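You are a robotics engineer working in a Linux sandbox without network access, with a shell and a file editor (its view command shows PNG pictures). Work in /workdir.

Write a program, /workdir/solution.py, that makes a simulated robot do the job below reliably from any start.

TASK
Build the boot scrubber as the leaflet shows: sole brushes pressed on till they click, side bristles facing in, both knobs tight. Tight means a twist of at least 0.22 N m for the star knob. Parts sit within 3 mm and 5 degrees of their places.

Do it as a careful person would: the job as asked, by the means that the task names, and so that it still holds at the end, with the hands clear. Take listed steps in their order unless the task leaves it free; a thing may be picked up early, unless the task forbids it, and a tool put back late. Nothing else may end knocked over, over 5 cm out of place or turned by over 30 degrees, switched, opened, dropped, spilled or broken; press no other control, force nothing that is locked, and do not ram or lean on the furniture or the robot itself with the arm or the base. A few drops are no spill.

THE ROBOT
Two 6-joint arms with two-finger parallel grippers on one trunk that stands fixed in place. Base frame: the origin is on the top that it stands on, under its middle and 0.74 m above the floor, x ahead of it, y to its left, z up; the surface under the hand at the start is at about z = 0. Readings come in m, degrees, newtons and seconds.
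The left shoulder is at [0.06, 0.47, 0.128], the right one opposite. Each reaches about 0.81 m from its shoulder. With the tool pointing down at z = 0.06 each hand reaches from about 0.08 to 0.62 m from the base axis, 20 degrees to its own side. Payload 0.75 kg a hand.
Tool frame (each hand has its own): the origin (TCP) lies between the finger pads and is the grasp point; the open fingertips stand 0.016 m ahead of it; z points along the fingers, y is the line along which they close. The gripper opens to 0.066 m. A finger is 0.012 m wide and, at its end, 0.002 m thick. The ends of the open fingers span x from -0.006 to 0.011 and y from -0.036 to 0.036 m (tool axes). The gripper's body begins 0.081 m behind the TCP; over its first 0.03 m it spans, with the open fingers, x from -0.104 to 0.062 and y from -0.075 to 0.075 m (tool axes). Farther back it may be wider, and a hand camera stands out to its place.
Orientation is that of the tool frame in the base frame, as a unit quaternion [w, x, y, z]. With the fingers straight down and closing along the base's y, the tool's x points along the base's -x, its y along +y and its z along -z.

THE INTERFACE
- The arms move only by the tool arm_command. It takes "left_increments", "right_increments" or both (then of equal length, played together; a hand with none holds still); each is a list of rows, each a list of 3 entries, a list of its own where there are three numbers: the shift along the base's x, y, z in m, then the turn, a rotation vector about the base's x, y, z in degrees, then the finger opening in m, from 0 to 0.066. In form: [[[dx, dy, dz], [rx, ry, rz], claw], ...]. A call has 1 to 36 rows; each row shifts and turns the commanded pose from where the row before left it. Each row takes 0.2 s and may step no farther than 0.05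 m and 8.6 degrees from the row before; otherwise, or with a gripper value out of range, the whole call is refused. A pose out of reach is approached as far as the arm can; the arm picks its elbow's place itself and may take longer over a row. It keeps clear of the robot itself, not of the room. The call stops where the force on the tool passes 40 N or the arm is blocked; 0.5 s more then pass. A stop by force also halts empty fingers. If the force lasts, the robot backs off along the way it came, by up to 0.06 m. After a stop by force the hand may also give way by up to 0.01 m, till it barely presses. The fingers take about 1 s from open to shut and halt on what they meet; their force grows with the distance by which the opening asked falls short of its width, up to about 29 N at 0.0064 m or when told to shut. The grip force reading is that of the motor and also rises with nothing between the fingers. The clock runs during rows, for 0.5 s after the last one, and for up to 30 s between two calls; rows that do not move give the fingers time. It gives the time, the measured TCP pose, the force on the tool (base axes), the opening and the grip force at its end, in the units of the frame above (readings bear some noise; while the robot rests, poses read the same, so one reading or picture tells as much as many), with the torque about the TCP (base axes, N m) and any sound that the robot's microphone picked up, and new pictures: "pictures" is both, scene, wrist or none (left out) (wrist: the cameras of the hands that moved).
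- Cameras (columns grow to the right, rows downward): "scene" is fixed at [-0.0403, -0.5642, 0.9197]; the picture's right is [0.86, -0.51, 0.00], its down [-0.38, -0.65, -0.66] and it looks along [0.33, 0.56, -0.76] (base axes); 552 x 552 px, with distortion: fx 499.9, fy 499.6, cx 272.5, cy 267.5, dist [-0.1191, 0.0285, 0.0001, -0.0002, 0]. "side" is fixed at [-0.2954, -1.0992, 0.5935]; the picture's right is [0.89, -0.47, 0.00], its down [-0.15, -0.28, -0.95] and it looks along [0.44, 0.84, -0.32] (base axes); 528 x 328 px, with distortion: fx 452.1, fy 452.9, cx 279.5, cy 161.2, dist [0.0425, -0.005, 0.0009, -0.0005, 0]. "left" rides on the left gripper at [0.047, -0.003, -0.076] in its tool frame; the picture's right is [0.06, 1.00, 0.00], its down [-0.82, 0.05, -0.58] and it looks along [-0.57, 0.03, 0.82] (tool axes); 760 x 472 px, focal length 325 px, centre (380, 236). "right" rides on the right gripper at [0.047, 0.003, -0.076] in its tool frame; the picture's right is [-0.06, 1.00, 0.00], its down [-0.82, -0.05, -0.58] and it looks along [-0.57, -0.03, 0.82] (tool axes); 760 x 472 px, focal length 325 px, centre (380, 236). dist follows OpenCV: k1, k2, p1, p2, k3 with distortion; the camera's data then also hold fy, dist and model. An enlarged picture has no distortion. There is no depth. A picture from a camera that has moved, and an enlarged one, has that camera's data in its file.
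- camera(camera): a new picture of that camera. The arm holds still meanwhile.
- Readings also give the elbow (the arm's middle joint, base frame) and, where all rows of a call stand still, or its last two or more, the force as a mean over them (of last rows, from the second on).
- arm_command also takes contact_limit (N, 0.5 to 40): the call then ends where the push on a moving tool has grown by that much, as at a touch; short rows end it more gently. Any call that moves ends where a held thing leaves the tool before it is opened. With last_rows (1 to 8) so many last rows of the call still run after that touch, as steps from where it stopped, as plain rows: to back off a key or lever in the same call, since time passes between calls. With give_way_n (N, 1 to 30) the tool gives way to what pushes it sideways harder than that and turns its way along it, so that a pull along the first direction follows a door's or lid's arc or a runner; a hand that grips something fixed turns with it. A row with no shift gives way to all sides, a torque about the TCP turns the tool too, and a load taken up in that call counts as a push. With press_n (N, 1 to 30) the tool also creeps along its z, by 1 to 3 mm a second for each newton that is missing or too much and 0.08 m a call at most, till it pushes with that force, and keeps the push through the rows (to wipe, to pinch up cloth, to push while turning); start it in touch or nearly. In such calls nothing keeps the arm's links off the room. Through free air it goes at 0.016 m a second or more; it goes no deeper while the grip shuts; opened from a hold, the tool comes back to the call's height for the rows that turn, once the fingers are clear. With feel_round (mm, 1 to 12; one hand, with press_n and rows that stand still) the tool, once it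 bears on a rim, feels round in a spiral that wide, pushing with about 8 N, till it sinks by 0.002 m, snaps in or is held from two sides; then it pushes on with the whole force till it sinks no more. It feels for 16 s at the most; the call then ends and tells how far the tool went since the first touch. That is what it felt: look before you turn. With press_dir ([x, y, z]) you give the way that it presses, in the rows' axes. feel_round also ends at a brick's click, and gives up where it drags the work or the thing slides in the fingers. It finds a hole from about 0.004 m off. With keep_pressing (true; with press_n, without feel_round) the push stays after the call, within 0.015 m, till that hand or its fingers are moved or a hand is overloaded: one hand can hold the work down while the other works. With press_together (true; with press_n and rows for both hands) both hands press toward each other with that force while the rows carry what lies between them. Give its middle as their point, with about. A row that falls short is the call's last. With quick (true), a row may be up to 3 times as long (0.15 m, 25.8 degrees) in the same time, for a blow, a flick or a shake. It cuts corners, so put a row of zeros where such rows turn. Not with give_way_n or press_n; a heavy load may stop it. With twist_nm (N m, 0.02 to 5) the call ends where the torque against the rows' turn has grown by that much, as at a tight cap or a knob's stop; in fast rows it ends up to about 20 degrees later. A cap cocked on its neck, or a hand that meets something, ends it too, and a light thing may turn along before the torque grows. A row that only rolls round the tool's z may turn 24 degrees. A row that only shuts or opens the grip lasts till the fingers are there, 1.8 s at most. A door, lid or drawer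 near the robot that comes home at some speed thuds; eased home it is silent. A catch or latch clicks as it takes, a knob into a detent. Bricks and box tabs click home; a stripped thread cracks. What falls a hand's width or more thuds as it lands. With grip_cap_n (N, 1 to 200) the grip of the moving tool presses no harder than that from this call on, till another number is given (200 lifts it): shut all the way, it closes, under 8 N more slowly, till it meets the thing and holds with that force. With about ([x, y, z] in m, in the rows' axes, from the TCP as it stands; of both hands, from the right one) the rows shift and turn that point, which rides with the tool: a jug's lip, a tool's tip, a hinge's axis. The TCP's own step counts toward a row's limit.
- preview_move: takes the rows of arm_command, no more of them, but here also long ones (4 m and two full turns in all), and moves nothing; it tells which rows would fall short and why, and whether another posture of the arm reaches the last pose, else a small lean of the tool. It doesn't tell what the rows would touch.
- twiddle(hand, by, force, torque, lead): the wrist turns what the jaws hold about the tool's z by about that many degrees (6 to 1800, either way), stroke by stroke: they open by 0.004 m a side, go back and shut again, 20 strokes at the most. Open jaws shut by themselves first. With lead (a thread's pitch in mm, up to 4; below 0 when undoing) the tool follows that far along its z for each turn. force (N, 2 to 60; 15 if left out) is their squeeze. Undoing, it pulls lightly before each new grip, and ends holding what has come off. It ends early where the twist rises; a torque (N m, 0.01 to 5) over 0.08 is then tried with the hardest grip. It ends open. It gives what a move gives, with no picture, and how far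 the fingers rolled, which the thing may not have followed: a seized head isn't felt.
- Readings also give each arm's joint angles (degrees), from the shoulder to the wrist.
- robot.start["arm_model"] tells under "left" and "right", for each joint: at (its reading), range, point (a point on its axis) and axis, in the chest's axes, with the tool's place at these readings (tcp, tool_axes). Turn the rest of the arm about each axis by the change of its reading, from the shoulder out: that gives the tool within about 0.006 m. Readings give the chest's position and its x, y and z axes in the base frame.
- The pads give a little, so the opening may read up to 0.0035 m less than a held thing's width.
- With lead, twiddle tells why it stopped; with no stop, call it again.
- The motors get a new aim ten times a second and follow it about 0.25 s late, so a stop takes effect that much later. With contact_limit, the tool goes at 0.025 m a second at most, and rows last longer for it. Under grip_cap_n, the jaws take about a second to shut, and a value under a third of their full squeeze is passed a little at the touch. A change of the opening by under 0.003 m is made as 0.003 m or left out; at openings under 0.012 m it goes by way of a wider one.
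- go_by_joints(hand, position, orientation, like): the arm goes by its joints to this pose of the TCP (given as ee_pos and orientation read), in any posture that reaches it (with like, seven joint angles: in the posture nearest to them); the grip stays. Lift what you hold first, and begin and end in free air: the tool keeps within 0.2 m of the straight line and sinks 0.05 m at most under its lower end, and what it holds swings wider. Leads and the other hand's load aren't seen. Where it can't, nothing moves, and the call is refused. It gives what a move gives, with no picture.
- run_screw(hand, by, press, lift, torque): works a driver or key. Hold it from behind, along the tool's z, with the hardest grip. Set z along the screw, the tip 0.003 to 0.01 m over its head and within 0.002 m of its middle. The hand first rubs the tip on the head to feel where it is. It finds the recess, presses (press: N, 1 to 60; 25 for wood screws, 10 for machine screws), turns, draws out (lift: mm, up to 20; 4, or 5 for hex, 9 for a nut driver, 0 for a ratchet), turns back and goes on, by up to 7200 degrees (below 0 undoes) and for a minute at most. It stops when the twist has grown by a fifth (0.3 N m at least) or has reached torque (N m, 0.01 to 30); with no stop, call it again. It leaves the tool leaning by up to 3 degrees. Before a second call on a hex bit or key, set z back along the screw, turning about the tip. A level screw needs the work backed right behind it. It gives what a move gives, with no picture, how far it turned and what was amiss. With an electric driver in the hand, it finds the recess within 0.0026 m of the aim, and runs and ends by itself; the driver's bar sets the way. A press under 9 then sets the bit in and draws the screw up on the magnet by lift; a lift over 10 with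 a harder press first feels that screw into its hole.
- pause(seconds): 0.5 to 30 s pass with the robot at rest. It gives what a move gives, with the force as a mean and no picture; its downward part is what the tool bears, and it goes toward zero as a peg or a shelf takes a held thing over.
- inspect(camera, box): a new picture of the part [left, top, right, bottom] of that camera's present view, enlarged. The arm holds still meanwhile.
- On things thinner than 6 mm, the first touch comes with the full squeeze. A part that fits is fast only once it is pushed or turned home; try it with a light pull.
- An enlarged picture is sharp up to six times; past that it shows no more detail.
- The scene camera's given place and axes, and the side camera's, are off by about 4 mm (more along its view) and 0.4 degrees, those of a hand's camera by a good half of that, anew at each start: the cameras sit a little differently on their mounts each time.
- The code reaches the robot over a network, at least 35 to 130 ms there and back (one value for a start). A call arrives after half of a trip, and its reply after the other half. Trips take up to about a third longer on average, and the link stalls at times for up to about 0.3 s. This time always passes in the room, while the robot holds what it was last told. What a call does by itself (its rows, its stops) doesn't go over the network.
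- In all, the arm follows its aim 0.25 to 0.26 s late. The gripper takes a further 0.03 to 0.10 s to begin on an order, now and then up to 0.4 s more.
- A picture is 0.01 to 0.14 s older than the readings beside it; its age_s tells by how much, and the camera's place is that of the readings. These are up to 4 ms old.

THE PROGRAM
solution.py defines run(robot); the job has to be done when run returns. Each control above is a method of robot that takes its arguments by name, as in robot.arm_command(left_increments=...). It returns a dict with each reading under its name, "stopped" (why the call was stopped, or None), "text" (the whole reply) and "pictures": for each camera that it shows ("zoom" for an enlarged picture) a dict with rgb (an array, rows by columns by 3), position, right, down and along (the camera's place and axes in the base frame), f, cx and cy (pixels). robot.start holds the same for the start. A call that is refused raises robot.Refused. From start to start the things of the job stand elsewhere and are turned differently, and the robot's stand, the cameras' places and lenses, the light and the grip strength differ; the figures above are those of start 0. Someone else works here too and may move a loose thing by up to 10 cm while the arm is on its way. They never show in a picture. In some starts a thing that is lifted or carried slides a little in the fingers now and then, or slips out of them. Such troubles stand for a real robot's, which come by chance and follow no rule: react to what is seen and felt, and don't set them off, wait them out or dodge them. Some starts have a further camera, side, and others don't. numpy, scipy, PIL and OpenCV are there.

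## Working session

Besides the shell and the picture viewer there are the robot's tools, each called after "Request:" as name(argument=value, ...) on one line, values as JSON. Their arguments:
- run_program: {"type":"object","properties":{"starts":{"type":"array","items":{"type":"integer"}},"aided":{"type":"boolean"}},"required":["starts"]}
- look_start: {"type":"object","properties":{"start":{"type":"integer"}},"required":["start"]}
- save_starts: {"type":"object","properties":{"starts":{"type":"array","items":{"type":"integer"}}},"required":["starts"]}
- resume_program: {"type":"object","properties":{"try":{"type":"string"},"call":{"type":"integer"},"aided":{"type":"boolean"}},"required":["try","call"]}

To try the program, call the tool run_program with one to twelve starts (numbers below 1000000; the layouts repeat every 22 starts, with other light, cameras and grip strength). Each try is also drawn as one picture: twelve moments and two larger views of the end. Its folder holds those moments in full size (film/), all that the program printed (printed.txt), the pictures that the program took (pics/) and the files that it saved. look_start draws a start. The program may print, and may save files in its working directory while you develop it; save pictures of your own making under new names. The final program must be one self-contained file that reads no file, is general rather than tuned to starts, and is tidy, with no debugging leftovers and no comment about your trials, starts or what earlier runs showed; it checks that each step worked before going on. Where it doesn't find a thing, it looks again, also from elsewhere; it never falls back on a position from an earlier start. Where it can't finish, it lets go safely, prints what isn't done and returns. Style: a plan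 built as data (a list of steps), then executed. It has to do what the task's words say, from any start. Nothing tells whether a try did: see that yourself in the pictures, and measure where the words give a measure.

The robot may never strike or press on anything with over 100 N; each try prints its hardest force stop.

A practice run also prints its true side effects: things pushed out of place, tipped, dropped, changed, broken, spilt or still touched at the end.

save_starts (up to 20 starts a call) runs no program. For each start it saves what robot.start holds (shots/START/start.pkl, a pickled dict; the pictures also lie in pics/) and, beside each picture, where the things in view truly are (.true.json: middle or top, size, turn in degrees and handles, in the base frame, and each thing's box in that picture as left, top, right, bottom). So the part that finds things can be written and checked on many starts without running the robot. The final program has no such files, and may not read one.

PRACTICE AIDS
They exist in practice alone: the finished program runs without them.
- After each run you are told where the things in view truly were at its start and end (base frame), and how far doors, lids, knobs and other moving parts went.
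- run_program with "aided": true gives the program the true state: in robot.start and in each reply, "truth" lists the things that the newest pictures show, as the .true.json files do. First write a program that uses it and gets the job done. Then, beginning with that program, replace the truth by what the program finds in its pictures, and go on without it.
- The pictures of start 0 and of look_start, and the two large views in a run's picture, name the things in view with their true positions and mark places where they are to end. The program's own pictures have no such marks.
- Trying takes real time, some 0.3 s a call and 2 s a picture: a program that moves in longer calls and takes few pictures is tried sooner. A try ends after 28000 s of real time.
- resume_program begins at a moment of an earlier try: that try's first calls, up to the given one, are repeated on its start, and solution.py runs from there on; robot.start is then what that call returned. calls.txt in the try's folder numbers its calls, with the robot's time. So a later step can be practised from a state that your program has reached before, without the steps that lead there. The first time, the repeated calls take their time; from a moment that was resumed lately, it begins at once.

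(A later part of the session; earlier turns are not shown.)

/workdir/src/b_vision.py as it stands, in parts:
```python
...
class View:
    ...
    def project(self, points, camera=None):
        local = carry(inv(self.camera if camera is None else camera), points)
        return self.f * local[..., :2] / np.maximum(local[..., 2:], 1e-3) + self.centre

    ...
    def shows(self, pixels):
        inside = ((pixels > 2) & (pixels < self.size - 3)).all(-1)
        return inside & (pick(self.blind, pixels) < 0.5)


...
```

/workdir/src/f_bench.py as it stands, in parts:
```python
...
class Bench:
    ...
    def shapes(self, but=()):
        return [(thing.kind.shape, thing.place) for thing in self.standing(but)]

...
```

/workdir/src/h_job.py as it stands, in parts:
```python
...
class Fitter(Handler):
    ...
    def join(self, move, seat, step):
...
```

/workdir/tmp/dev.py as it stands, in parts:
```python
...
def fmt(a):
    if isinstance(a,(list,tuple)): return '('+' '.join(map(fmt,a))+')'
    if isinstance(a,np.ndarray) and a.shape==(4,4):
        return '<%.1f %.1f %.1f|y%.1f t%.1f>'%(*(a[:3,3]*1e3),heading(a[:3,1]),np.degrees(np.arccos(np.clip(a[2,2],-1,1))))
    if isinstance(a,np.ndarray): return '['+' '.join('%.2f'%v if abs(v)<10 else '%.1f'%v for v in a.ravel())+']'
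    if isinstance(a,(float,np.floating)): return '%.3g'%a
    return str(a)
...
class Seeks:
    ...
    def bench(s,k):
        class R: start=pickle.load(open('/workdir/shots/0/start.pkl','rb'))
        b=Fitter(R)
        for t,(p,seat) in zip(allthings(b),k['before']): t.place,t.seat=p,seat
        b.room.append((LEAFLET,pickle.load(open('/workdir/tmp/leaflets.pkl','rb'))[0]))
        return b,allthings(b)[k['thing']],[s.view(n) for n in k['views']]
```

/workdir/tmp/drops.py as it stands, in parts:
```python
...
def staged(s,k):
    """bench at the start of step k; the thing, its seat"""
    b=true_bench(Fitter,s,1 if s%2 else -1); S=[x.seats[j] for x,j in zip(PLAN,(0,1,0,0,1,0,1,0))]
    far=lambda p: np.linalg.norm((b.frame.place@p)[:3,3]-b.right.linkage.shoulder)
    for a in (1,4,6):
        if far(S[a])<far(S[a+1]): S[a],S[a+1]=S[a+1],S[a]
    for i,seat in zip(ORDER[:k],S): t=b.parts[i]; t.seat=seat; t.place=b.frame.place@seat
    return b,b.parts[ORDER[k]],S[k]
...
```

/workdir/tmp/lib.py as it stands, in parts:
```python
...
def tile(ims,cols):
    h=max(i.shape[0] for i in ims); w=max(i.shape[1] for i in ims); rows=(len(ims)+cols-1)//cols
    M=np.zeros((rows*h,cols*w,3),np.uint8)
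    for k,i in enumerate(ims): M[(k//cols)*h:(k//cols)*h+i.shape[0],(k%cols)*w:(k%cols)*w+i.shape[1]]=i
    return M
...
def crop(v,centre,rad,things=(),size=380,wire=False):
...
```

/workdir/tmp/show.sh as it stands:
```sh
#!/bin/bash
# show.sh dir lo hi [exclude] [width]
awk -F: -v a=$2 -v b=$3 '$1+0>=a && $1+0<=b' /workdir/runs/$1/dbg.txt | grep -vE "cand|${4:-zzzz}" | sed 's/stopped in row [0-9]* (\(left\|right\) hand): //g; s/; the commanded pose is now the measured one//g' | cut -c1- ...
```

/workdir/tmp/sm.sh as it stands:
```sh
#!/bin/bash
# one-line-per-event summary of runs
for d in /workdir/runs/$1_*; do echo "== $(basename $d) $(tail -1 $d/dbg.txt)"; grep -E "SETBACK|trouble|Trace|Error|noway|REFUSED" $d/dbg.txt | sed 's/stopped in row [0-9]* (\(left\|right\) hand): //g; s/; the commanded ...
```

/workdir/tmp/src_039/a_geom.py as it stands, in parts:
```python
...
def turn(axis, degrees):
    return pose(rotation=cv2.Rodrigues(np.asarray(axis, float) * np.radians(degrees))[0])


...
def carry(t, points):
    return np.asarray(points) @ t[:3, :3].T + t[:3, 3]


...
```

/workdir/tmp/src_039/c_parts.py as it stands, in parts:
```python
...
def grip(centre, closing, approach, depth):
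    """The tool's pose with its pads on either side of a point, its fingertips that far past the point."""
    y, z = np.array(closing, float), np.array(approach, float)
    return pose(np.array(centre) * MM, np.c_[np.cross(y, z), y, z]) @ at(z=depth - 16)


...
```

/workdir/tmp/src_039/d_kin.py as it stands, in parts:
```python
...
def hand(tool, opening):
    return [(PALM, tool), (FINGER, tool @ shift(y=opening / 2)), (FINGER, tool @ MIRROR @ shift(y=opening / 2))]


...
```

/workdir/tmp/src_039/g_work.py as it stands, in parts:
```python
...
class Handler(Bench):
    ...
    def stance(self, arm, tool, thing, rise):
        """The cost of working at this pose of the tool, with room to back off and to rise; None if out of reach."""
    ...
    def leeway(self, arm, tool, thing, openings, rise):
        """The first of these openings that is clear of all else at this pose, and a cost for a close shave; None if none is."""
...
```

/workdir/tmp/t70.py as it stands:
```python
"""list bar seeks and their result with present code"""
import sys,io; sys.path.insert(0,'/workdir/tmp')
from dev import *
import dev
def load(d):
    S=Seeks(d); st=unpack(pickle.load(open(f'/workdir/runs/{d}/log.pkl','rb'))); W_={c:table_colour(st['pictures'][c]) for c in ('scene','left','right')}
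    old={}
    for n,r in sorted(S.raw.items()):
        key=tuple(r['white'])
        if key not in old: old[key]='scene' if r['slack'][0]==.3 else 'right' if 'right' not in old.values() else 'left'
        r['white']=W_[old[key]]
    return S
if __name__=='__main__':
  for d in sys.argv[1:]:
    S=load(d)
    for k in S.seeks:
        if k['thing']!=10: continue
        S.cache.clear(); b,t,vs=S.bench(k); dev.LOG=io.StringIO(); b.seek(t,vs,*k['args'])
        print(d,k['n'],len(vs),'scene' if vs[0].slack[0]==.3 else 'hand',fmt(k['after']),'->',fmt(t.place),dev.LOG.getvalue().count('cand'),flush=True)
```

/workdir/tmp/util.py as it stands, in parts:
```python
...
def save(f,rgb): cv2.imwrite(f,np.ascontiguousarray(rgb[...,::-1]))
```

Request:
run_program(starts=[27,35,36,37,43])

```text
start 27: the program ran to its end; ended at 1409 s after 597 calls; force stops 0; side effects: none; picture: runs/040_start27/film.png
truly, at the start (base frame, m): scrubber frame middle [0.28, 0.112, 0.061], turned -89.0 degrees; mud bar middle [0.478, 0.145, 0.038], turned -93.0 degrees; blue side brush middle [0.266, -0.102, 0.033], turned -100.0 degrees; blue side brush middle [0.251, -0.189, 0.033], turned -100.0 degrees; black sole brush middle [0.29, 0.355, 0.031], turned -90.0 degrees; yellow sole brush middle [0.29, 0.291, 0.031], turned -90.0 degrees; black sole brush middle [0.276, 0.447, 0.024], turned 103.0 degrees; star knob middle [0.404, 0.413, 0.023], turned 113.0 degrees; star knob middle [0.499, 0.492, 0.015], turned -62.0 degrees; yellow glove cap middle [0.4, -0.385, 0.036], turned -90.0 degrees; blower unit middle [0.316, -0.6, 0.043], turned -90.0 degrees; blue filter cover middle [0.26, -0.348, 0.022], turned -90.0 degrees; orange boot nozzle middle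 [0.383, -0.311, 0.048], turned -90.0 degrees; short tube middle [0.475, -0.385, 0.052], turned -90.0 degrees; long tube middle [0.475, -0.311, 0.082], turned -90.0 degrees; cover board middle [0.36, -0.348, 0.012], turned -90.0 degrees
truly, at the end (base frame, m): scrubber frame middle [0.296, 0.182, 0.061], turned -81.0 degrees; mud bar middle [0.209, 0.168, 0.038], turned 99.0 degrees; blue side brush middle [0.3, 0.267, 0.085], turned 99.0 degrees; blue side brush middle [0.327, 0.101, 0.085], turned -81.0 degrees; black sole brush middle [0.306, 0.234, 0.031], turned -81.0 degrees; yellow sole brush middle [0.314, 0.184, 0.031], turned -81.0 degrees; black sole brush middle [0.321, 0.135, 0.031], turned 99.0 degrees; star knob middle [0.298, 0.283, 0.124], turned 89.0 degrees; star knob middle [0.329, 0.086, 0.124], turned -155.0 degrees; sole brush board middle [0.321, 0.403, 0.004], turned -81.0 degrees; air filter middle [0.26, -0.892, 0.019], turned 0.0 degrees; handle board middle [0.26, -1.08, 0.074], turned 0.0 degrees; long green panel middle [0.26, -1.12, 0.029], turned 0.0 degrees; bar holder middle [0.477, 0.146, 0.011], turned -93.0 degrees; orange boot nozzle middle [0.383, -0.889, 0.048], turned -90.0 degrees; filter board middle [0.36, -0.852, 0.012], turned -90.0 degrees
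Done: yellow sole brush on the middle pins
Setback: the frame has moved
Done: first black sole brush on outer pins
Done: second black sole brush on outer pins
Done: mud bar in its slots
Done: first side brush on its stud
Done: second side brush on its stud
Done: first star knob tight
Done: second star knob tight

start 35: the program ran to its end; ended at 1835 s after 872 calls; force stops 0; side effects: none; picture: runs/040_start35/film.png
truly, at the start (base frame, m): scrubber frame middle [0.241, 0.103, 0.061], turned -178.0 degrees; mud bar middle [0.441, 0.121, 0.038], turned -87.0 degrees; blue side brush middle [0.345, -0.088, 0.033], turned -88.0 degrees; blue side brush middle [0.319, -0.196, 0.033], turned -90.0 degrees; black sole brush middle [0.351, 0.328, 0.025], turned 81.0 degrees; yellow sole brush middle [0.272, 0.264, 0.031], turned -89.0 degrees; black sole brush middle [0.28, 0.487, 0.017], turned -63.0 degrees; star knob middle [0.512, 0.342, 0.015], turned 9.0 degrees; star knob middle [0.397, 0.406, 0.023], turned -7.0 degrees; yellow glove cap middle [0.4, -0.385, 0.036], turned -90.0 degrees; blower unit middle [0.316, -0.6, 0.043], turned -90.0 degrees; blue filter cover middle [0.26, -0.348, 0.022], turned -90.0 degrees; sole brush board middle [0.311, 0.328, 0.004], turned -89.0 degrees; orange boot nozzle middle [0.383, -0.311, 0.048], turned -90.0 degrees; short tube middle [0.475, -0.385, 0.052], turned -90.0 degrees; long tube middle [0.475, -0.311, 0.082], turned -90.0 degrees
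truly, at the end (base frame, m): scrubber frame middle [0.24, 0.104, 0.061], turned -178.0 degrees; mud bar middle [0.236, 0.192, 0.038], turned -178.0 degrees; blue side brush middle [0.157, 0.082, 0.085], turned -178.0 degrees; blue side brush middle [0.325, 0.088, 0.085], turned 2.0 degrees; black sole brush middle [0.191, 0.084, 0.031], turned 2.0 degrees; yellow sole brush middle [0.241, 0.086, 0.031], turned -178.0 degrees; black sole brush middle [0.291, 0.087, 0.031], turned -178.0 degrees; star knob middle [0.141, 0.082, 0.124], turned -71.0 degrees; star knob middle [0.341, 0.089, 0.124], turned -70.0 degrees; sole brush board middle [0.311, 0.328, 0.004], turned -89.0 degrees; air filter middle [0.26, -0.892, 0.019], turned 0.0 degrees; handle board middle [0.26, -1.08, 0.074], turned 0.0 degrees; long green panel middle [0.26, -1.12, 0.029], turned 0.0 degrees; bar holder middle [0.44, 0.121, 0.011], turned -87.0 degrees; orange boot nozzle middle [0.383, -0.889, 0.048], turned -90.0 degrees; filter board middle [0.36, -0.852, 0.012], turned -90.0 degrees
Done: yellow sole brush on the middle pins
Done: first black sole brush on outer pins
Done: second black sole brush on outer pins
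Setback: the fingers didn't get round the mud bar
Done: mud bar in its slots
Done: first side brush on its stud
Done: second side brush on its stud
Done: first star knob tight
Setback: the star knob didn't get tight
Done: second star knob tight

start 36: the program ran to its end; ended at 1376 s after 576 calls; force stops 0; side effects: none; picture: runs/040_start36/film.png
truly, at the start (base frame, m): scrubber frame middle [0.324, 0.114, 0.061], turned -90.0 degrees; mud bar middle [0.473, 0.095, 0.038], turned -87.0 degrees; blue side brush middle [0.157, -0.129, 0.033], turned 56.0 degrees; blue side brush middle [0.346, -0.205, 0.032], turned 116.0 degrees; black sole brush middle [0.351, 0.389, 0.025], turned 96.0 degrees; yellow sole brush middle [0.295, 0.312, 0.031], turned -78.0 degrees; black sole brush middle [0.298, 0.484, 0.023], turned 94.0 degrees; star knob middle [0.483, 0.422, 0.015], turned -1.0 degrees; star knob middle [0.471, 0.337, 0.015], turned -58.0 degrees; yellow glove cap middle [0.4, -0.385, 0.036], turned -90.0 degrees; blower unit middle [0.316, -0.6, 0.043], turned -90.0 degrees; blue filter cover middle [0.26, -0.348, 0.022], turned -90.0 degrees; orange boot nozzle middle [0.383, -0.311, 0.048], turned -90.0 degrees; short tube middle [0.475, -0.385, 0.052], turned -90.0 degrees; long tube middle [0.475, -0.311, 0.082], turned -90.0 degrees; sole brush board middle [0.322, 0.383, 0.004], turned -78.0 degrees
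truly, at the end (base frame, m): scrubber frame middle [0.324, 0.114, 0.061], turned -89.0 degrees; mud bar middle [0.205, 0.105, 0.022], turned -89.0 degrees; blue side brush middle [0.157, -0.129, 0.033], turned 56.0 degrees; blue side brush middle [0.346, -0.205, 0.032], turned 116.0 degrees; black sole brush middle [0.341, 0.164, 0.031], turned -89.0 degrees; yellow sole brush middle [0.342, 0.114, 0.031], turned -90.0 degrees; black sole brush middle [0.342, 0.064, 0.031], turned -89.0 degrees; star knob middle [0.483, 0.422, 0.015], turned -1.0 degrees; star knob middle [0.471, 0.337, 0.015], turned -58.0 degrees; sole brush board middle [0.322, 0.383, 0.004], turned -78.0 degrees; air filter middle [0.26, -0.892, 0.019], turned 0.0 degrees; handle board middle [0.26, -1.08, 0.074], turned 0.0 degrees; long green panel middle [0.26, -1.12, 0.029], turned 0.0 degrees; orange boot nozzle middle [0.383, -0.889, 0.048], turned -90.0 degrees; filter board middle [0.36, -0.852, 0.012], turned -90.0 degrees; long green panel middle [0.26, -1.16, 0.029], turned 0.0 degrees
Done: yellow sole brush on the middle pins
Done: first black sole brush on outer pins
Done: second black sole brush on outer pins
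Setback: the part isn't held as it should be
Setback: the mud bar wasn't found
Setback: the mud bar wasn't found
Setback: the mud bar wasn't found
Setback: the mud bar wasn't found
Setback: the mud bar wasn't found
Setback: the mud bar wasn't found
Setback: the mud bar wasn't found
Not done: mud bar in its slots
Not done: first side brush on its stud
Not done: second side brush on its stud
Not done: first star knob tight
Not done: second star knob tight

start 37: the program ran to its end; ended at 1369 s after 582 calls; force stops 0; side effects: none; picture: runs/040_start37/film.png
truly, at the start (base frame, m): scrubber frame middle [0.269, 0.097, 0.061], turned 0.0 degrees; mud bar middle [0.451, 0.108, 0.038], turned -78.0 degrees; blue side brush middle [0.394, -0.09, 0.033], turned -89.0 degrees; blue side brush middle [0.395, -0.178, 0.033], turned -89.0 degrees; black sole brush middle [0.288, 0.494, 0.017], turned -113.0 degrees; yellow sole brush middle [0.513, 0.424, 0.017], turned -31.0 degrees; black sole brush middle [0.255, 0.389, 0.031], turned -87.0 degrees; star knob middle [0.199, 0.322, 0.023], turned -144.0 degrees; star knob middle [0.49, 0.284, 0.015], turned -69.0 degrees; sole brush board middle [0.299, 0.328, 0.004], turned -87.0 degrees; yellow glove cap middle [0.4, -0.385, 0.036], turned -90.0 degrees; blower unit middle [0.316, -0.6, 0.043], turned -90.0 degrees; blue filter cover middle [0.26, -0.348, 0.022], turned -90.0 degrees; orange boot nozzle middle [0.383, -0.311, 0.048], turned -90.0 degrees; short tube middle [0.475, -0.385, 0.052], turned -90.0 degrees; long tube middle [0.475, -0.311, 0.082], turned -90.0 degrees
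truly, at the end (base frame, m): scrubber frame middle [0.267, 0.098, 0.061], turned 0.0 degrees; mud bar middle [0.266, 0.01, 0.038], turned 180.0 degrees; blue side brush middle [0.351, 0.115, 0.085], turned 0.0 degrees; blue side brush middle [0.183, 0.116, 0.085], turned 179.0 degrees; black sole brush middle [0.217, 0.116, 0.031], turned 0.0 degrees; yellow sole brush middle [0.267, 0.116, 0.031], turned 180.0 degrees; black sole brush middle [0.317, 0.116, 0.031], turned 180.0 degrees; star knob middle [0.167, 0.117, 0.124], turned 160.0 degrees; star knob middle [0.367, 0.115, 0.124], turned -132.0 degrees; sole brush board middle [0.299, 0.328, 0.004], turned -87.0 degrees; air filter middle [0.26, -0.892, 0.019], turned 0.0 degrees; handle board middle [0.26, -1.08, 0.074], turned 0.0 degrees; long green panel middle [0.26, -1.12, 0.029], turned 0.0 degrees; orange boot nozzle middle [0.383, -0.889, 0.048], turned -90.0 degrees; filter board middle [0.36, -0.852, 0.012], turned -90.0 degrees; long green panel middle [0.26, -1.16, 0.029], turned 0.0 degrees
Done: yellow sole brush on the middle pins
Done: first black sole brush on outer pins
Done: second black sole brush on outer pins
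Done: mud bar in its slots
Done: first side brush on its stud
Done: second side brush on its stud
Done: first star knob tight
Done: second star knob tight

start 43: the program ran to its end; ended at 1618 s after 669 calls; force stops 0; side effects: none; picture: runs/040_start43/film.png
truly, at the start (base frame, m): scrubber frame middle [0.246, 0.139, 0.061], turned -175.0 degrees; mud bar middle [0.444, 0.106, 0.038], turned -92.0 degrees; blue side brush middle [0.28, -0.076, 0.033], turned -76.0 degrees; blue side brush middle [0.302, -0.162, 0.033], turned -76.0 degrees; black sole brush middle [0.29, 0.355, 0.031], turned -90.0 degrees; yellow sole brush middle [0.442, 0.487, 0.022], turned 108.0 degrees; black sole brush middle [0.302, 0.517, 0.017], turned 106.0 degrees; star knob middle [0.523, 0.44, 0.015], turned 54.0 degrees; star knob middle [0.488, 0.289, 0.015], turned -147.0 degrees; sole brush board middle [0.33, 0.355, 0.004], turned -90.0 degrees; yellow glove cap middle [0.4, -0.385, 0.036], turned -90.0 degrees; blower unit middle [0.316, -0.6, 0.043], turned -90.0 degrees; blue filter cover middle [0.26, -0.348, 0.022], turned -90.0 degrees; orange boot nozzle middle [0.383, -0.311, 0.048], turned -90.0 degrees; short tube middle [0.475, -0.385, 0.052], turned -90.0 degrees; long tube middle [0.475, -0.311, 0.082], turned -90.0 degrees
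truly, at the end (base frame, m): scrubber frame middle [0.246, 0.139, 0.061], turned -175.0 degrees; mud bar middle [0.237, 0.226, 0.038], turned -175.0 degrees; blue side brush middle [0.331, 0.128, 0.085], turned 5.0 degrees; blue side brush middle [0.163, 0.114, 0.085], turned -175.0 degrees; black sole brush middle [0.297, 0.125, 0.031], turned -175.0 degrees; yellow sole brush middle [0.247, 0.121, 0.031], turned -175.0 degrees; black sole brush middle [0.197, 0.117, 0.031], turned -175.0 degrees; star knob middle [0.147, 0.113, 0.124], turned -76.0 degrees; star knob middle [0.347, 0.129, 0.124], turned 172.0 degrees; sole brush board middle [0.33, 0.355, 0.004], turned -90.0 degrees; air filter middle [0.26, -0.892, 0.019], turned 0.0 degrees; handle board middle [0.26, -1.08, 0.074], turned 0.0 degrees; long green panel middle [0.26, -1.12, 0.029], turned 0.0 degrees; orange boot nozzle middle [0.383, -0.889, 0.048], turned -90.0 degrees; filter board middle [0.36, -0.852, 0.012], turned -90.0 degrees; long green panel middle [0.26, -1.16, 0.029], turned 0.0 degrees
Setback: the left arm was stopped: stopped in row 8 (left hand): the held thing left the tool; the commanded pose is now the measured one
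Done: yellow sole brush on the middle pins
Done: first black sole brush on outer pins
Done: second black sole brush on outer pins
Done: mud bar in its slots
Setback: the right arm was stopped: stopped in row 6 (right hand): the held thing left the tool; the commanded pose is now the measured one
Done: first side brush on its stud
Done: second side brush on its stud
Setback: the part isn't held as it should be
Done: first star knob tight
Done: second star knob tight
```

```bash
cd /workdir; tmp/sm.sh 040; for d in runs/040_*; do echo "$(basename $d): $(grep -E ' press |heard: ' $d/dbg.txt | sed -E 's/.*heard: ([a-z]+).*/\1/; s/^[0-9:]+ press ([0-9]+) .*/P\1/' | tr '\n' ' ')"; done; n=$(grep -m1 "SETBACK" runs/040_start36/dbg.txt | cut -d: -f1); tmp/show.sh 040_start36 $((n-16)) $((n+1)) "cand|preview|in step" 190
```

```text
== 040_start27 597:1409 real 1.18e+03 cpu 101
135:317 SETBACK the frame has moved
== 040_start35 872:1835 real 1.47e+03 cpu 94.2
253:565 SETBACK the fingers didn't get round the mud bar
820:1698 SETBACK the star knob didn't get tight
== 040_start36 576:1376 real 1.07e+03 cpu 153
250:547 trouble the left arm was stopped: the held thing left the tool
250:547 SETBACK the part isn't held as it should be
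297:663 SETBACK the mud bar wasn't found
343:779 SETBACK the mud bar wasn't found
389:897 SETBACK the mud bar wasn't found
435:1015 SETBACK the mud bar wasn't found
481:1131 SETBACK the mud bar wasn't found
527:1250 SETBACK the mud bar wasn't found
== 040_start37 582:1369 real 1.14e+03 cpu 91.8
== 040_start43 669:1618 real 1.35e+03 cpu 124
71:184 SETBACK the left arm was stopped: the held thing left the tool
323:729 SETBACK the right arm was stopped: the held thing left the tool
419:956 trouble the left arm was stopped: the held thing left the tool
419:956 SETBACK the part isn't held as it should be
040_start27: snap snap P14 P14 snap P22 
040_start35: snap P14 P14 snap P22 snap P14 
040_start36: snap snap P14 snap 
040_start37: snap P14 snap P14 P14 snap P22 
040_start43: P14 snap P22 P14 snap P22 P14 snap P22 
234:519 measure (0.798 0.874 0.687) [-0.47 -1.08 0.08 -0.12 0.01 -0.06] (0.763 0.74 0.836) [0.12 -0.46 -0.38 -0.05 0.83 -0.50]
234:519 SEAT black sole brush 0.806 [-0.18 0.11 0.82 0.15 0.94 -0.14]
234:519 KEPT 3 step
235:519 frame 0.619 [-0.15 -0.16 0.00 -0.01 0.01 -0.01]
237:519 seek mud bar <480.1 94.3 8.0|y-177.2 t0.7>
241:530 seek mud bar <479.3 94.8 8.0|y-177.0 t0.2>
241:530 ground 0 [7.83 7.84 8.16 8.17] <479.3 94.8 8.0|y-177.0 t0.2>
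241:530 plan mud bar 22 0.9 left <0.4 0.0 48.0|y90.0 t168.0> <242.6 112.3 7.9|y-179.4 t0.0> 0.027 0.016
243:534 pre <479.7 94.6 7.8|y-176.9 t0.2> (0.926 0.865 0.561) [0.40 -0.22 -0.18 0.10 -0.06 0.09]
246:539 at grip [0.77 1.08 -0.64 -3.79 0.82 3.12] [0.30 -0.40 1.30]
247:541 shut 0.0043 0.005 [-1.70 3.00 2.80] [-0.84 -0.58 -0.63 0.02 0.26 -0.23]
248:543 lifted 0.0043 [0.40 0.40 -3.10]
248:543 KEPT 3 seat step
249:543 frame 0.607 [-0.10 -0.11 0.00 -0.00 0.00 -0.01]
249:543 route 3 4
250:547    ! arm_command the held thing left the tool the held thing left the tool (stopped in row 12 (left hand))
250:547 trouble the left arm was stopped: the held thing left the tool
250:547 SETBACK the part isn't held as it should be
```

```bash
cd /workdir && n=$(grep -m1 "fingers didn't" runs/040_start35/dbg.txt | cut -d: -f1); tmp/show.sh 040_start35 $((n-6)) $((n+16)) "cand|preview|in step|KEPT" 170; n=$(grep -m1 "didn't get tight" runs/040_start35/dbg.txt | cut -d: -f1); tmp/show.sh 040_start35 $((n-215)) $((n+40)) "cand|preview|in step|back |KEPT" 150 | awk 'NR<16 || NR%6==0'
```

```text
248:556 seek mud bar <441.7 125.1 8.0|y2.8 t0.3>
248:556 ground 0 [7.50 7.50 8.50 8.50] <441.7 125.1 8.0|y2.8 t0.3>
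248:556 plan mud bar 30 -0.1 left <0.0 0.0 48.0|y-90.0 t180.0> <238.3 191.6 8.0|y-87.7 t0.1> 0.027 0.016
250:559 pre <442.1 126.3 7.9|y3.1 t0.5> (0.936 0.799 0.68) [0.35 1.24 -0.05 0.01 -0.34 0.24]
253:565 at grip [0.83 -1.12 -6.43 8.86 8.81 -2.36] [0.20 -0.10 1.10]
253:565 SETBACK the fingers didn't get round the mud bar
257:574 frame 0.64 [-0.23 -0.97 0.02 0.01 0.02 0.01]
263:586 seek mud bar <441.5 125.2 8.0|y2.9 t0.6>
263:586 ground 0 [7.16 7.17 8.82 8.84] <441.5 125.2 8.0|y2.9 t0.6>
263:586 plan mud bar 30 -0.1 left <0.0 0.0 48.0|y-90.0 t180.0> <238.0 190.6 8.0|y-87.7 t0.1> 0.027 0.016
265:590 pre <442.2 126.4 7.9|y3.1 t0.6> (0.88 0.719 0.871) [0.74 1.17 -0.05 -0.09 -0.33 0.19]
268:596 at grip [1.06 -0.20 -4.95 5.99 9.32 0.00] [0.20 -0.60 1.50]
269:597 shut 0.0042 0.005 [-0.20 -0.70 6.60] [0.02 -1.10 4.65 -0.44 -0.29 -0.01]
606:1380 stroke 160 [0.03 0.44 0.89] [0.30 2.40 1.30] 0.0285 0.0345 None
611:1387 stroke 160 [0.12 0.32 1.22] [-0.10 1.30 0.20] 0.0595 0.0345 None
616:1393 stroke 160 [0.32 0.10 1.44] [-0.40 1.30 3.30] -0.0131 0.0345 None
621:1402 stroke 160 [0.52 0.22 1.22] [-0.20 0.90 1.90] 0.0212 0.0345 None
626:1412 stroke 159 [0.23 0.64 0.49] [0.00 -0.80 4.50] 0.0263 0.0345 None
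631:1418 stroke 160 [0.10 0.80 0.55] [0.70 3.80 0.60] -0.0313 0.0345 None
636:1425 stroke 160 [0.41 0.51 0.53] [0.80 4.70 1.60] -0.0431 0.0345 None
641:1435 stroke 159 [0.24 0.45 -0.01] [0.70 2.00 6.00] 0.00192 0.0345 None
646:1441 stroke 160 [0.86 -0.36 -0.40] [1.00 1.90 4.10] -0.0243 0.0345 None
651:1448 stroke 160 [0.75 -0.16 -0.89] [0.50 -0.40 2.20] 0.00146 0.0345 None
656:1454 stroke 160 [0.75 -0.38 -1.16] [1.50 0.10 0.30] -0.00315 0.0345 None
661:1463 stroke 160 [-0.13 1.38 -1.30] [0.00 2.10 -0.40] 0.076 0.0345 None
666:1470 stroke 159 [-0.01 1.12 -1.14] [0.50 0.40 1.90] 0.0594 0.0345 None
671:1476 stroke 160 [0.44 0.13 -1.17] [-0.10 0.90 0.70] 0.0129 0.0345 None
676:1485 stroke 160 [0.23 0.43 -1.27] [-0.60 1.00 0.90] 0.0669 0.0345 None
691:1508 stroke 160 [0.10 0.72 0.25] [0.80 0.20 -0.40] 0.0673 0.0345 None
721:1552 stroke 159 [0.31 0.61 0.53] [0.60 0.90 2.90] 0.0494 0.0345 None
751:1597 stroke 159 [-0.19 0.91 -0.95] [-0.50 2.50 2.50] 0.0597 0.0345 None
781:1642 stroke 160 [0.32 0.40 -0.45] [0.00 -1.20 -0.40] 0.0516 0.0345 None
811:1686 stroke 159 [0.21 0.52 0.63] [-0.60 0.50 -0.30] 0.0379 0.0345 None
831:1728 plan star knob 6 -0.5 left <0.0 0.0 30.0|y-150.0 t180.0> <143.1 82.7 112.3|y-29.3 t0.7> 0.058 0.047
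843:1762 stroke 60.6 [-0.95 -0.49 -1.62] [-1.40 -0.70 -0.30] 0.0781 0.0345 None
860:1809 nip -14.2 0.267
```

```bash
cd /workdir && grep -E "range|started|SEAT star|KEPT [0-9]* arm|felt|lower" runs/040_start35/dbg.txt | tail -16 | cut -c1-150; tmp/show.sh 040_start35 560 606 "cand|preview|in step|back |KEPT" 150 | tail -22; echo; tmp/show.sh 040_start35 825 872 "cand|preview|in step|back |KEPT" 130;  grep -h "at grip" runs/03[89]*/dbg.txt runs/040*/dbg.txt | awk '{gsub(/\[/,"",$4); z=$6+0; if (z<-4||z>4) n++; t++} END{print n,t}'
```

```text
221:489 lower 5 [0.04 0.13 8.21 -0.10 0.14 0.25] [-0.50 3.10 16.3] 0.0312
316:701 lower 55.2 [-0.04 0.35 54.6 -0.16 -0.09 0.06] [5.60 7.20 0.30] 0.0534
356:803 lower 55.2 [-0.10 0.70 57.3 -0.02 -0.13 0.11] [2.30 6.30 0.30] 0.0534
395:890 lower 6 [0.38 -0.08 10.1 -0.31 -0.48 0.02] [-0.30 0.10 1.20] 0.0345
396:907 felt [0.22 0.14 5.84 -0.63 -0.95 -0.03] [4.20 -4.00 0.60] 0.0345
397:910 started 40 [0.20 0.57 5.46 0.45 -2.03 -39.5] [4.10 -3.30 4.00] 0.0606
408:937 SEAT star knob 0.848 [-0.96 0.00 7.26 -0.29 0.31 19.9]
414:948 range -165 165 -75.4
476:1148 SEAT star knob 0.773 [-1.04 0.48 -0.02 0.92 0.45 -12.1]
501:1198 lower 6 [0.16 0.42 6.83 0.07 -0.15 -0.07] [0.90 0.90 12.1] 0.0345
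502:1201 started 60 [0.25 0.61 6.64 -0.25 -0.31 -59.9] [-0.40 2.10 5.90] 0.0238
513:1227 SEAT star knob 0.785 [-0.27 0.43 7.82 0.33 0.02 -0.08]
520:1246 range 100 160 100
831:1728 SEAT star knob 0.777 [-0.50 0.12 2.34 0.33 0.58 -1.67]
837:1739 range -159 60.8 -79.2
872:1835 SEAT star knob 0.798 [-0.37 0.33 -0.81 1.33 -0.10 -13.5]
561:1309 stroke 160 [0.01 0.71 -2.23] [-0.60 2.90 3.40] 0.0365 0.0336 None
566:1315 stroke 160 [0.24 0.23 -2.17] [0.40 0.30 1.10] 0.0603 0.0336 None
571:1322 stroke 160 [0.86 -0.17 -2.19] [0.90 -1.10 0.10] -0.0573 0.0336 None
576:1331 stroke 160 [0.39 0.89 -1.31] [-1.90 1.10 0.20] 0.0177 0.0345 None
581:1337 stroke 160 [0.75 -0.48 -0.86] [0.70 -0.40 -0.90] 0.0448 0.0345 None
586:1348 stroke 159 [0.13 0.42 -0.77] [0.40 0.20 -0.50] 0.0813 0.0345 None
591:1354 stroke 160 [0.23 0.31 -0.17] [0.50 -0.10 -0.10] -0.00851 0.0345 None
596:1364 stroke 159 [0.39 0.80 0.55] [0.00 1.00 4.50] 0.0401 0.0345 None
601:1370 stroke 160 [0.41 0.52 1.23] [1.20 0.80 0.80] 0.0541 0.0345 None
606:1380 stroke 160 [0.03 0.44 0.89] [0.30 2.40 1.30] 0.0285 0.0345 None

825:1713 frame 0.553 [-0.10 0.63 -0.01 -0.01 0.00 -0.14]
831:1728 measure (0.343 0.825 0.587) [0.79 -3.21 -0.45 -0.08 -0.20 -0.00] (0.78 0.679 0.71) [-0.50 2.75 -6.25 0.10 0.77 -1.59]
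831:1728 SEAT star knob 0.777 [-0.50 0.12 2.34 0.33 0.58 -1.67]
831:1728 plan star knob 6 -0.5 left <0.0 0.0 30.0|y-150.0 t180.0> <143.1 82.7 112.3|y-29.3 t0.7> 0.058 0.047
833:1732 pre <143.7 80.5 112.0|y-28.9 t1.0> (0.807 0.817 0.711) [0.59 -2.10 -0.32 0.18 -0.37 0.41]
836:1738 at grip [0.26 -1.08 -0.20 5.17 1.09 3.78] [0.40 -0.80 0.90]
837:1739 shut 0.0345 0.036 [-0.80 3.50 1.00] [0.22 -0.05 -0.92 0.18 -0.17 -0.10]
837:1739 range -159 60.8 -79.2
838:1745 stroke 60.6 [-0.95 -0.48 -1.72] [0.20 0.70 6.00] 0.109 0.0345 None
843:1762 stroke 60.6 [-0.95 -0.49 -1.62] [-1.40 -0.70 -0.30] 0.0781 0.0345 None
848:1778 stroke 60.5 [-0.67 -0.19 -1.10] [-0.60 0.90 -0.20] 0.0732 0.0345 None
853:1793 stroke 60.6 [-0.87 -0.29 -1.00] [-0.70 2.90 -0.30] 0.0523 0.0345 None
858:1807    ! arm_command the torque grew by the amount asked the torque grew by the amount asked (stopped in row 15 (left hand))
858:1807 stroke -17.4 [-0.50 0.10 -0.20] [0.60 -0.80 3.90] -0.19 0.0345 stopped in row 15 (left hand):
859:1808 nip -16.5 0.229
860:1809 nip -14.2 0.267
861:1810 nip -10.9 0.345
862:1812 nip -8.35 0.454
863:1813 nip -5.78 0.481
872:1835 measure (0.871 0.859 0.562) [0.75 -2.80 -0.04 -0.06 -0.14 0.01] (0.738 0.772 0.7) [0.25 0.81 -3.08 1.86 -1.07 2.31]
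872:1835 SEAT star knob 0.798 [-0.37 0.33 -0.81 1.33 -0.10 -13.5]
872:1835 real 1.47e+03 cpu 94.2
4 238
```

```bash
cd /workdir && cat > tmp/t76.py <<'EOF'
import sys,io; sys.path.insert(0,'/workdir/tmp')
from t70 import *
d,n=sys.argv[1],int(sys.argv[2]); c=np.array(eval(sys.argv[3]))*1e-3
S=load(d); k=[k for k in S.seeks if k['thing']==10 and k['n']>=n and len(k['views'])>2][0]
b,t,vs=S.bench(k); ims=[]
for v in vs:
    if v.shows(v.project(c[None]))[0]:
        ims.append(crop(v,c,.13,[],420))
        w=copy.copy(v); w.rgb=np.uint8(255*np.dstack([v.paints[WOOD],v.paints[GREEN],v.paints[SHINE]])); ims.append(crop(w,c,.13,[],420))
save('/workdir/tmp/v.png',tile(ims[:8],4))
EOF
python tmp/t76.py 040_start36 255 "205,105,22"
```

```text
(no output)
```

View /workdir/tmp/v.png

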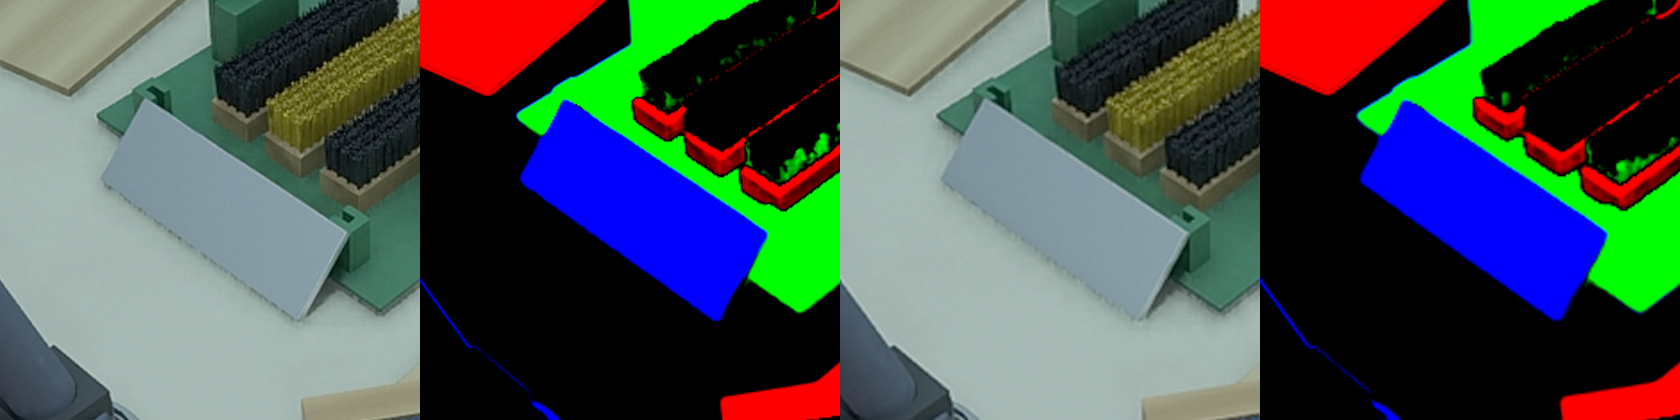

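```bash
cd /workdir && cat tmp/r1.txt tmp/r2.txt > tmp/base_drops.txt && cat > tmp/t77.py <<'EOF'
"""which rough grips can be had on the failed cases"""
import sys; sys.path.insert(0,'/workdir/tmp')
from drops import *
from collections import Counter
D=pickle.load(open('/workdir/tmp/drops.pkl','rb'))
ids=[int(l.split()[0]) for l in open('/workdir/tmp/base_drops.txt') if 'FAIL' in l and l.split()[2] in sys.argv[1:]]
for i in ids:
    s,k,p=D[i]; b,t,seat=staged(s,k); t.place=p; ok=[]; t0=time.time()
    mid=t.kind.shape.middle*1e3; half=(t.kind.shape.box[1]-t.kind.shape.box[0])*500
    for (c,a) in ((X,Z),(X,-Z),(Z,X),(Z,-X)):
      for lean,depth in ((0,8),(0,14),(-12,14),(12,14),(-24,18),(24,18)):
        for off in (0,-20,20,-40,40,-58,58):
          for pitch in (0,-18,18,-36,36):
            for flip in (1,-1):
              w=2*abs(half@c); sl=turn(Y,lean)[:3,:3]
              g=grip(mid-a*(abs(half@a)-depth)+Y*off,sl@c*flip,turn(sl@c,pitch)[:3,:3]@sl@a,0)
              for arm in b.arms.values():
                if b.stance(arm,p@g,t,LIFT) is None: continue
                if min(sh.gap(pl,np.vstack([carry(q,f.probes) for f,q in hand(p@g,w*MM+.009)[1:]])) for sh,pl in b.shapes((t,)))<.0015: continue
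                if b.leeway(arm,p@g,t,[min(WIDE,w*MM+x) for x in (.022,.015,.009)],LIFT): ok.append((lean,depth,abs(off),abs(pitch)))
    print(i,fmt(p[2,:3]),len(ok),*[dict(Counter(o[j] for o in ok)) for j in range(4)],'%.0fs'%(time.time()-t0),flush=True)
EOF
(timeout 500 python tmp/t77.py k1 k4 > tmp/r1.txt 2>&1 &); timeout 500 python tmp/t77.py k2 k5 > tmp/r2.txt 2>&1; cat tmp/r1.txt tmp/r2.txt | tr -d ' ' | tr '{' ' ' | tr -d '}' | cut -c1-160
```

```text
16[-0.980.03-0.21]227 0:95,-12:42,12:36,-24:40,24:14 8:48,14:125,18:54 20:51,40:78,58:98 0:62,18:99,36:664s
80[-1.00-0.000.00]239 0:80,-12:38,12:43,-24:29,24:49 8:41,14:120,18:78 20:56,40:80,58:93,0:10 0:62,18:115,36:624s
112[-1.00-0.000.00]245 0:90,-12:27,12:54,-24:18,24:56 8:47,14:124,18:74 0:21,20:57,40:77,58:90 36:68,0:65,18:1124s
208[-0.97-0.00-0.23]201 0:84,-12:51,12:10,-24:52,24:4 8:42,14:103,18:56 20:50,40:72,58:79 0:44,18:91,36:664s
240[-0.990.000.11]307 0:101,-12:49,12:56,-24:41,24:60 8:53,14:153,18:101 0:39,20:56,40:98,58:114 0:82,18:134,36:915s
272[-1.000.000.00]259 0:85,-12:41,12:49,-24:28,24:56 8:44,14:131,18:84 0:20,20:61,40:84,58:94 18:109,36:83,0:674s
400[-0.99-0.000.16]270 -24:42,0:105,-12:40,12:45,24:38 18:80,8:58,14:132 40:91,58:99,0:17,20:63 18:123,0:56,36:914s
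464[-1.00-0.000.00]272 0:87,-12:41,12:58,-24:30,24:56 8:45,14:141,18:86 0:25,20:70,40:83,58:94 0:67,36:87,18:1184s
592[-0.98-0.10-0.14]406 24:28,0:144,-12:91,12:38,-24:105 18:133,8:71,14:202 40:117,58:105,0:60,20:124 36:140,0:95,18:1715s
656[-0.980.00-0.18]304 24:74,0:94,-12:46,12:55,-24:35 18:109,8:50,14:145 40:100,58:113,20:73,0:18 18:129,36:99,0:765s
293[0.35-0.030.93]29 24:15,-12:4,-24:10 18:25,14:4 40:8,58:21 0:6,18:17,36:62s
549[-0.580.000.81]48 0:8,-12:7,12:7,-24:18,24:8 8:4,14:18,18:26 40:14,58:34 18:23,0:14,36:112s
613[0.60-0.000.80]55 0:21,-12:5,12:12,24:17 8:11,14:27,18:17 40:15,58:40 36:33,0:10,18:122s
645[0.380.020.93]8 -12:5,-24:3 14:5,18:3 40:3,58:5 18:5,0:2,36:12s
677[0.40-0.060.92]77 0:25,-12:7,12:16,-24:4,24:25 8:13,14:35,18:29 40:25,58:52 36:34,0:19,18:243s
104[-0.56-0.030.83]79 0:36,-12:21,12:2,-24:20 8:17,14:42,18:20 40:28,58:51 18:35,36:21,0:233s
168[-0.260.040.96]104 0:43,-12:37,-24:22,24:2 8:27,14:53,18:24 20:22,40:41,58:41 0:16,18:46,36:424s
360[0.44-0.000.90]13 -12:4,-24:9 14:4,18:9 40:8,58:5 18:9,36:41s
392[-0.560.030.83]29 0:5,-12:3,12:5,-24:14,24:2 8:2,14:11,18:16 58:22,40:7 0:14,18:9,36:63s
456[0.43-0.060.90]72 0:25,-12:12,12:12,-24:3,24:20 8:13,14:36,18:23 40:16,58:56 36:30,0:17,18:252s
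488[0.410.000.91]10 -12:3,-24:7 14:3,18:7 58:6,40:4 0:2,18:6,36:22s
520[-0.360.000.93]3 12:1,24:2 14:1,18:2 58:3 0:2,36:12s
552[0.860.00-0.52]43 0:19,-12:6,12:8,24:10 8:11,14:22,18:10 40:14,58:29 18:26,36:7,0:102s
181[-0.980.010.22]332 0:130,-12:57,12:54,-24:41,24:50 8:64,14:177,18:91 0:62,20:75,40:92,58:103 0:86,18:156,36:905s
213[-1.00-0.00-0.00]311 0:105,-12:34,12:71,-24:32,24:69 8:54,14:156,18:101 0:38,20:67,40:97,58:109 0:66,18:133,36:1125s
277[-0.990.00-0.17]229 24:21,0:94,-12:31,12:36,-24:47 18:68,8:48,14:113 58:74,0:28,20:59,40:68 18:113,0:64,36:524s
405[-0.96-0.01-0.27]107 0:27,-12:24,12:11,-24:38,24:7 8:13,14:49,18:45 20:24,40:36,58:47 0:34,18:47,36:263s
437[-0.980.01-0.20]207 0:80,-12:39,12:25,-24:54,24:9 8:41,14:103,18:63 20:45,40:75,58:87 0:55,18:105,36:474s
469[-0.970.01-0.23]269 0:96,-12:45,12:52,-24:44,24:32 8:50,14:143,18:76 20:56,40:96,58:117 0:60,18:117,36:924s
501[-1.00-0.000.00]314 0:94,-12:36,12:74,-24:36,24:74 8:49,14:155,18:110 0:44,20:88,40:88,58:94 0:64,18:147,36:1035s
661[-0.990.00-0.16]331 24:73,0:105,-12:45,12:64,-24:44 18:117,8:56,14:158 58:121,20:83,40:108,0:19 0:72,18:141,36:1185s
693[-1.00-0.000.00]268 0:85,-12:23,12:61,-24:20,24:79 8:43,14:126,18:99 20:67,40:82,58:103,0:16 18:124,36:81,0:635s
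```

```bash
cd /workdir && cat > tmp/t78.py <<'EOF'
"""which rough grips can be had on the failed knob cases"""
import sys; sys.path.insert(0,'/workdir/tmp')
from drops import *
from collections import Counter
D=pickle.load(open('/workdir/tmp/drops.pkl','rb'))
ids=[int(l.split()[0]) for l in open('/workdir/tmp/base_drops.txt') if 'FAIL' in l and l.split()[2] in sys.argv[1:]]
for i in ids:
    s,k,p=D[i]; b,t,seat=staged(s,k); t.place=p; ok=[]; t0=time.time(); G=[]
    for az in range(0,360,15):
        way=turn(Z,az)[:3,0]
        for sl in range(-165,181,15):
            for depth in (6,2): G.append((grip((0,0,23),way,turn(way,sl)[:3,:3]@-Z,depth),39,('star',abs(sl),depth)))
            if 75<=abs(sl)<=135: G.append((grip((0,0,6),way,turn(way,sl)[:3,:3]@-Z,4),21,('hub',abs(sl),4)))
        for f in (1,-1):
            for lean in (0,-15,15):
                R_=turn(np.cross(Z,way),lean)[:3,:3]; G.append((grip((0,0,14.3),R_@Z*f,R_@way,0),30,('axis',abs(lean),0)))
    for g,w,tag in G:
        for arm in b.arms.values():
            if b.stance(arm,p@g,t,LIFT) is None: continue
            if min(sh.gap(pl,np.vstack([carry(q,f.probes) for f,q in hand(p@g,w*MM+.009)[1:]])) for sh,pl in b.shapes((t,)))<.0015: continue
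            if b.leeway(arm,p@g,t,[min(WIDE,w*MM+x) for x in (.022,.015,.009)],LIFT): ok.append(tag)
    print(i,fmt(carry(inv(b.frame.place)@p,KNOB.shape.middle)*1e3),'%.2f'%p[2,2],len(ok),' '.join('%s%d/%d:%d'%(*k,n) for k,n in sorted(Counter(ok).items())),flush=True)
EOF
(timeout 500 python tmp/t78.py k6 > tmp/r1.txt 2>&1 &); timeout 500 python tmp/t78.py k7 > tmp/r2.txt 2>&1; cat tmp/r1.txt tmp/r2.txt | cut -c1-260
```

```text
184 [-144.0 49.5 15.4] 0.40 4 axis0/0:1 axis15/0:3
216 [27.2 39.0 60.4] -0.56 9 hub105/4:4 hub120/4:2 star105/2:2 star120/2:1
344 [-144.0 86.9 15.4] 0.40 2 axis0/0:1 axis15/0:1
472 [-23.7 -25.3 67.8] 0.37 55 axis0/0:4 axis15/0:4 hub75/4:7 hub90/4:8 hub105/4:3 star75/2:6 star75/6:4 star90/2:8 star90/6:7 star105/2:4
600 [59.5 124.3 16.0] 0.47 7 axis0/0:3 axis15/0:4
632 [-154.1 77.8 15.4] 0.40 6 star90/2:4 star90/6:2
253 [-15.8 23.7 64.6] 0.07 33 axis0/0:2 axis15/0:6 hub75/4:1 hub90/4:6 hub105/4:6 star90/2:2 star105/2:6 star105/6:4
285 [27.1 73.8 60.4] -0.50 28 hub105/4:4 hub120/4:2 star90/2:4 star90/6:3 star105/2:6 star105/6:3 star120/2:4 star120/6:2
317 [-151.7 9.24 15.4] 0.40 21 axis0/0:5 axis15/0:1 hub75/4:1 star75/2:2 star75/6:2 star90/2:4 star90/6:2 star105/2:2 star105/6:2
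413 [-151.9 61.2 15.8] 0.47 20 axis0/0:2 axis15/0:1 hub75/4:3 hub90/4:3 star75/2:2 star75/6:1 star90/2:5 star90/6:3
541 [-21.7 -61.4 55.1] 0.49 0 
605 [-164.0 -17.4 15.4] 0.40 17 axis0/0:3 hub75/4:1 star75/2:1 star75/6:1 star90/2:4 star90/6:2 star105/2:3 star105/6:2
637 [-21.3 -34.2 67.3] 0.30 35 axis0/0:3 axis15/0:6 hub75/4:5 hub90/4:5 star60/2:1 star75/2:5 star75/6:2 star90/2:4 star90/6:4
```

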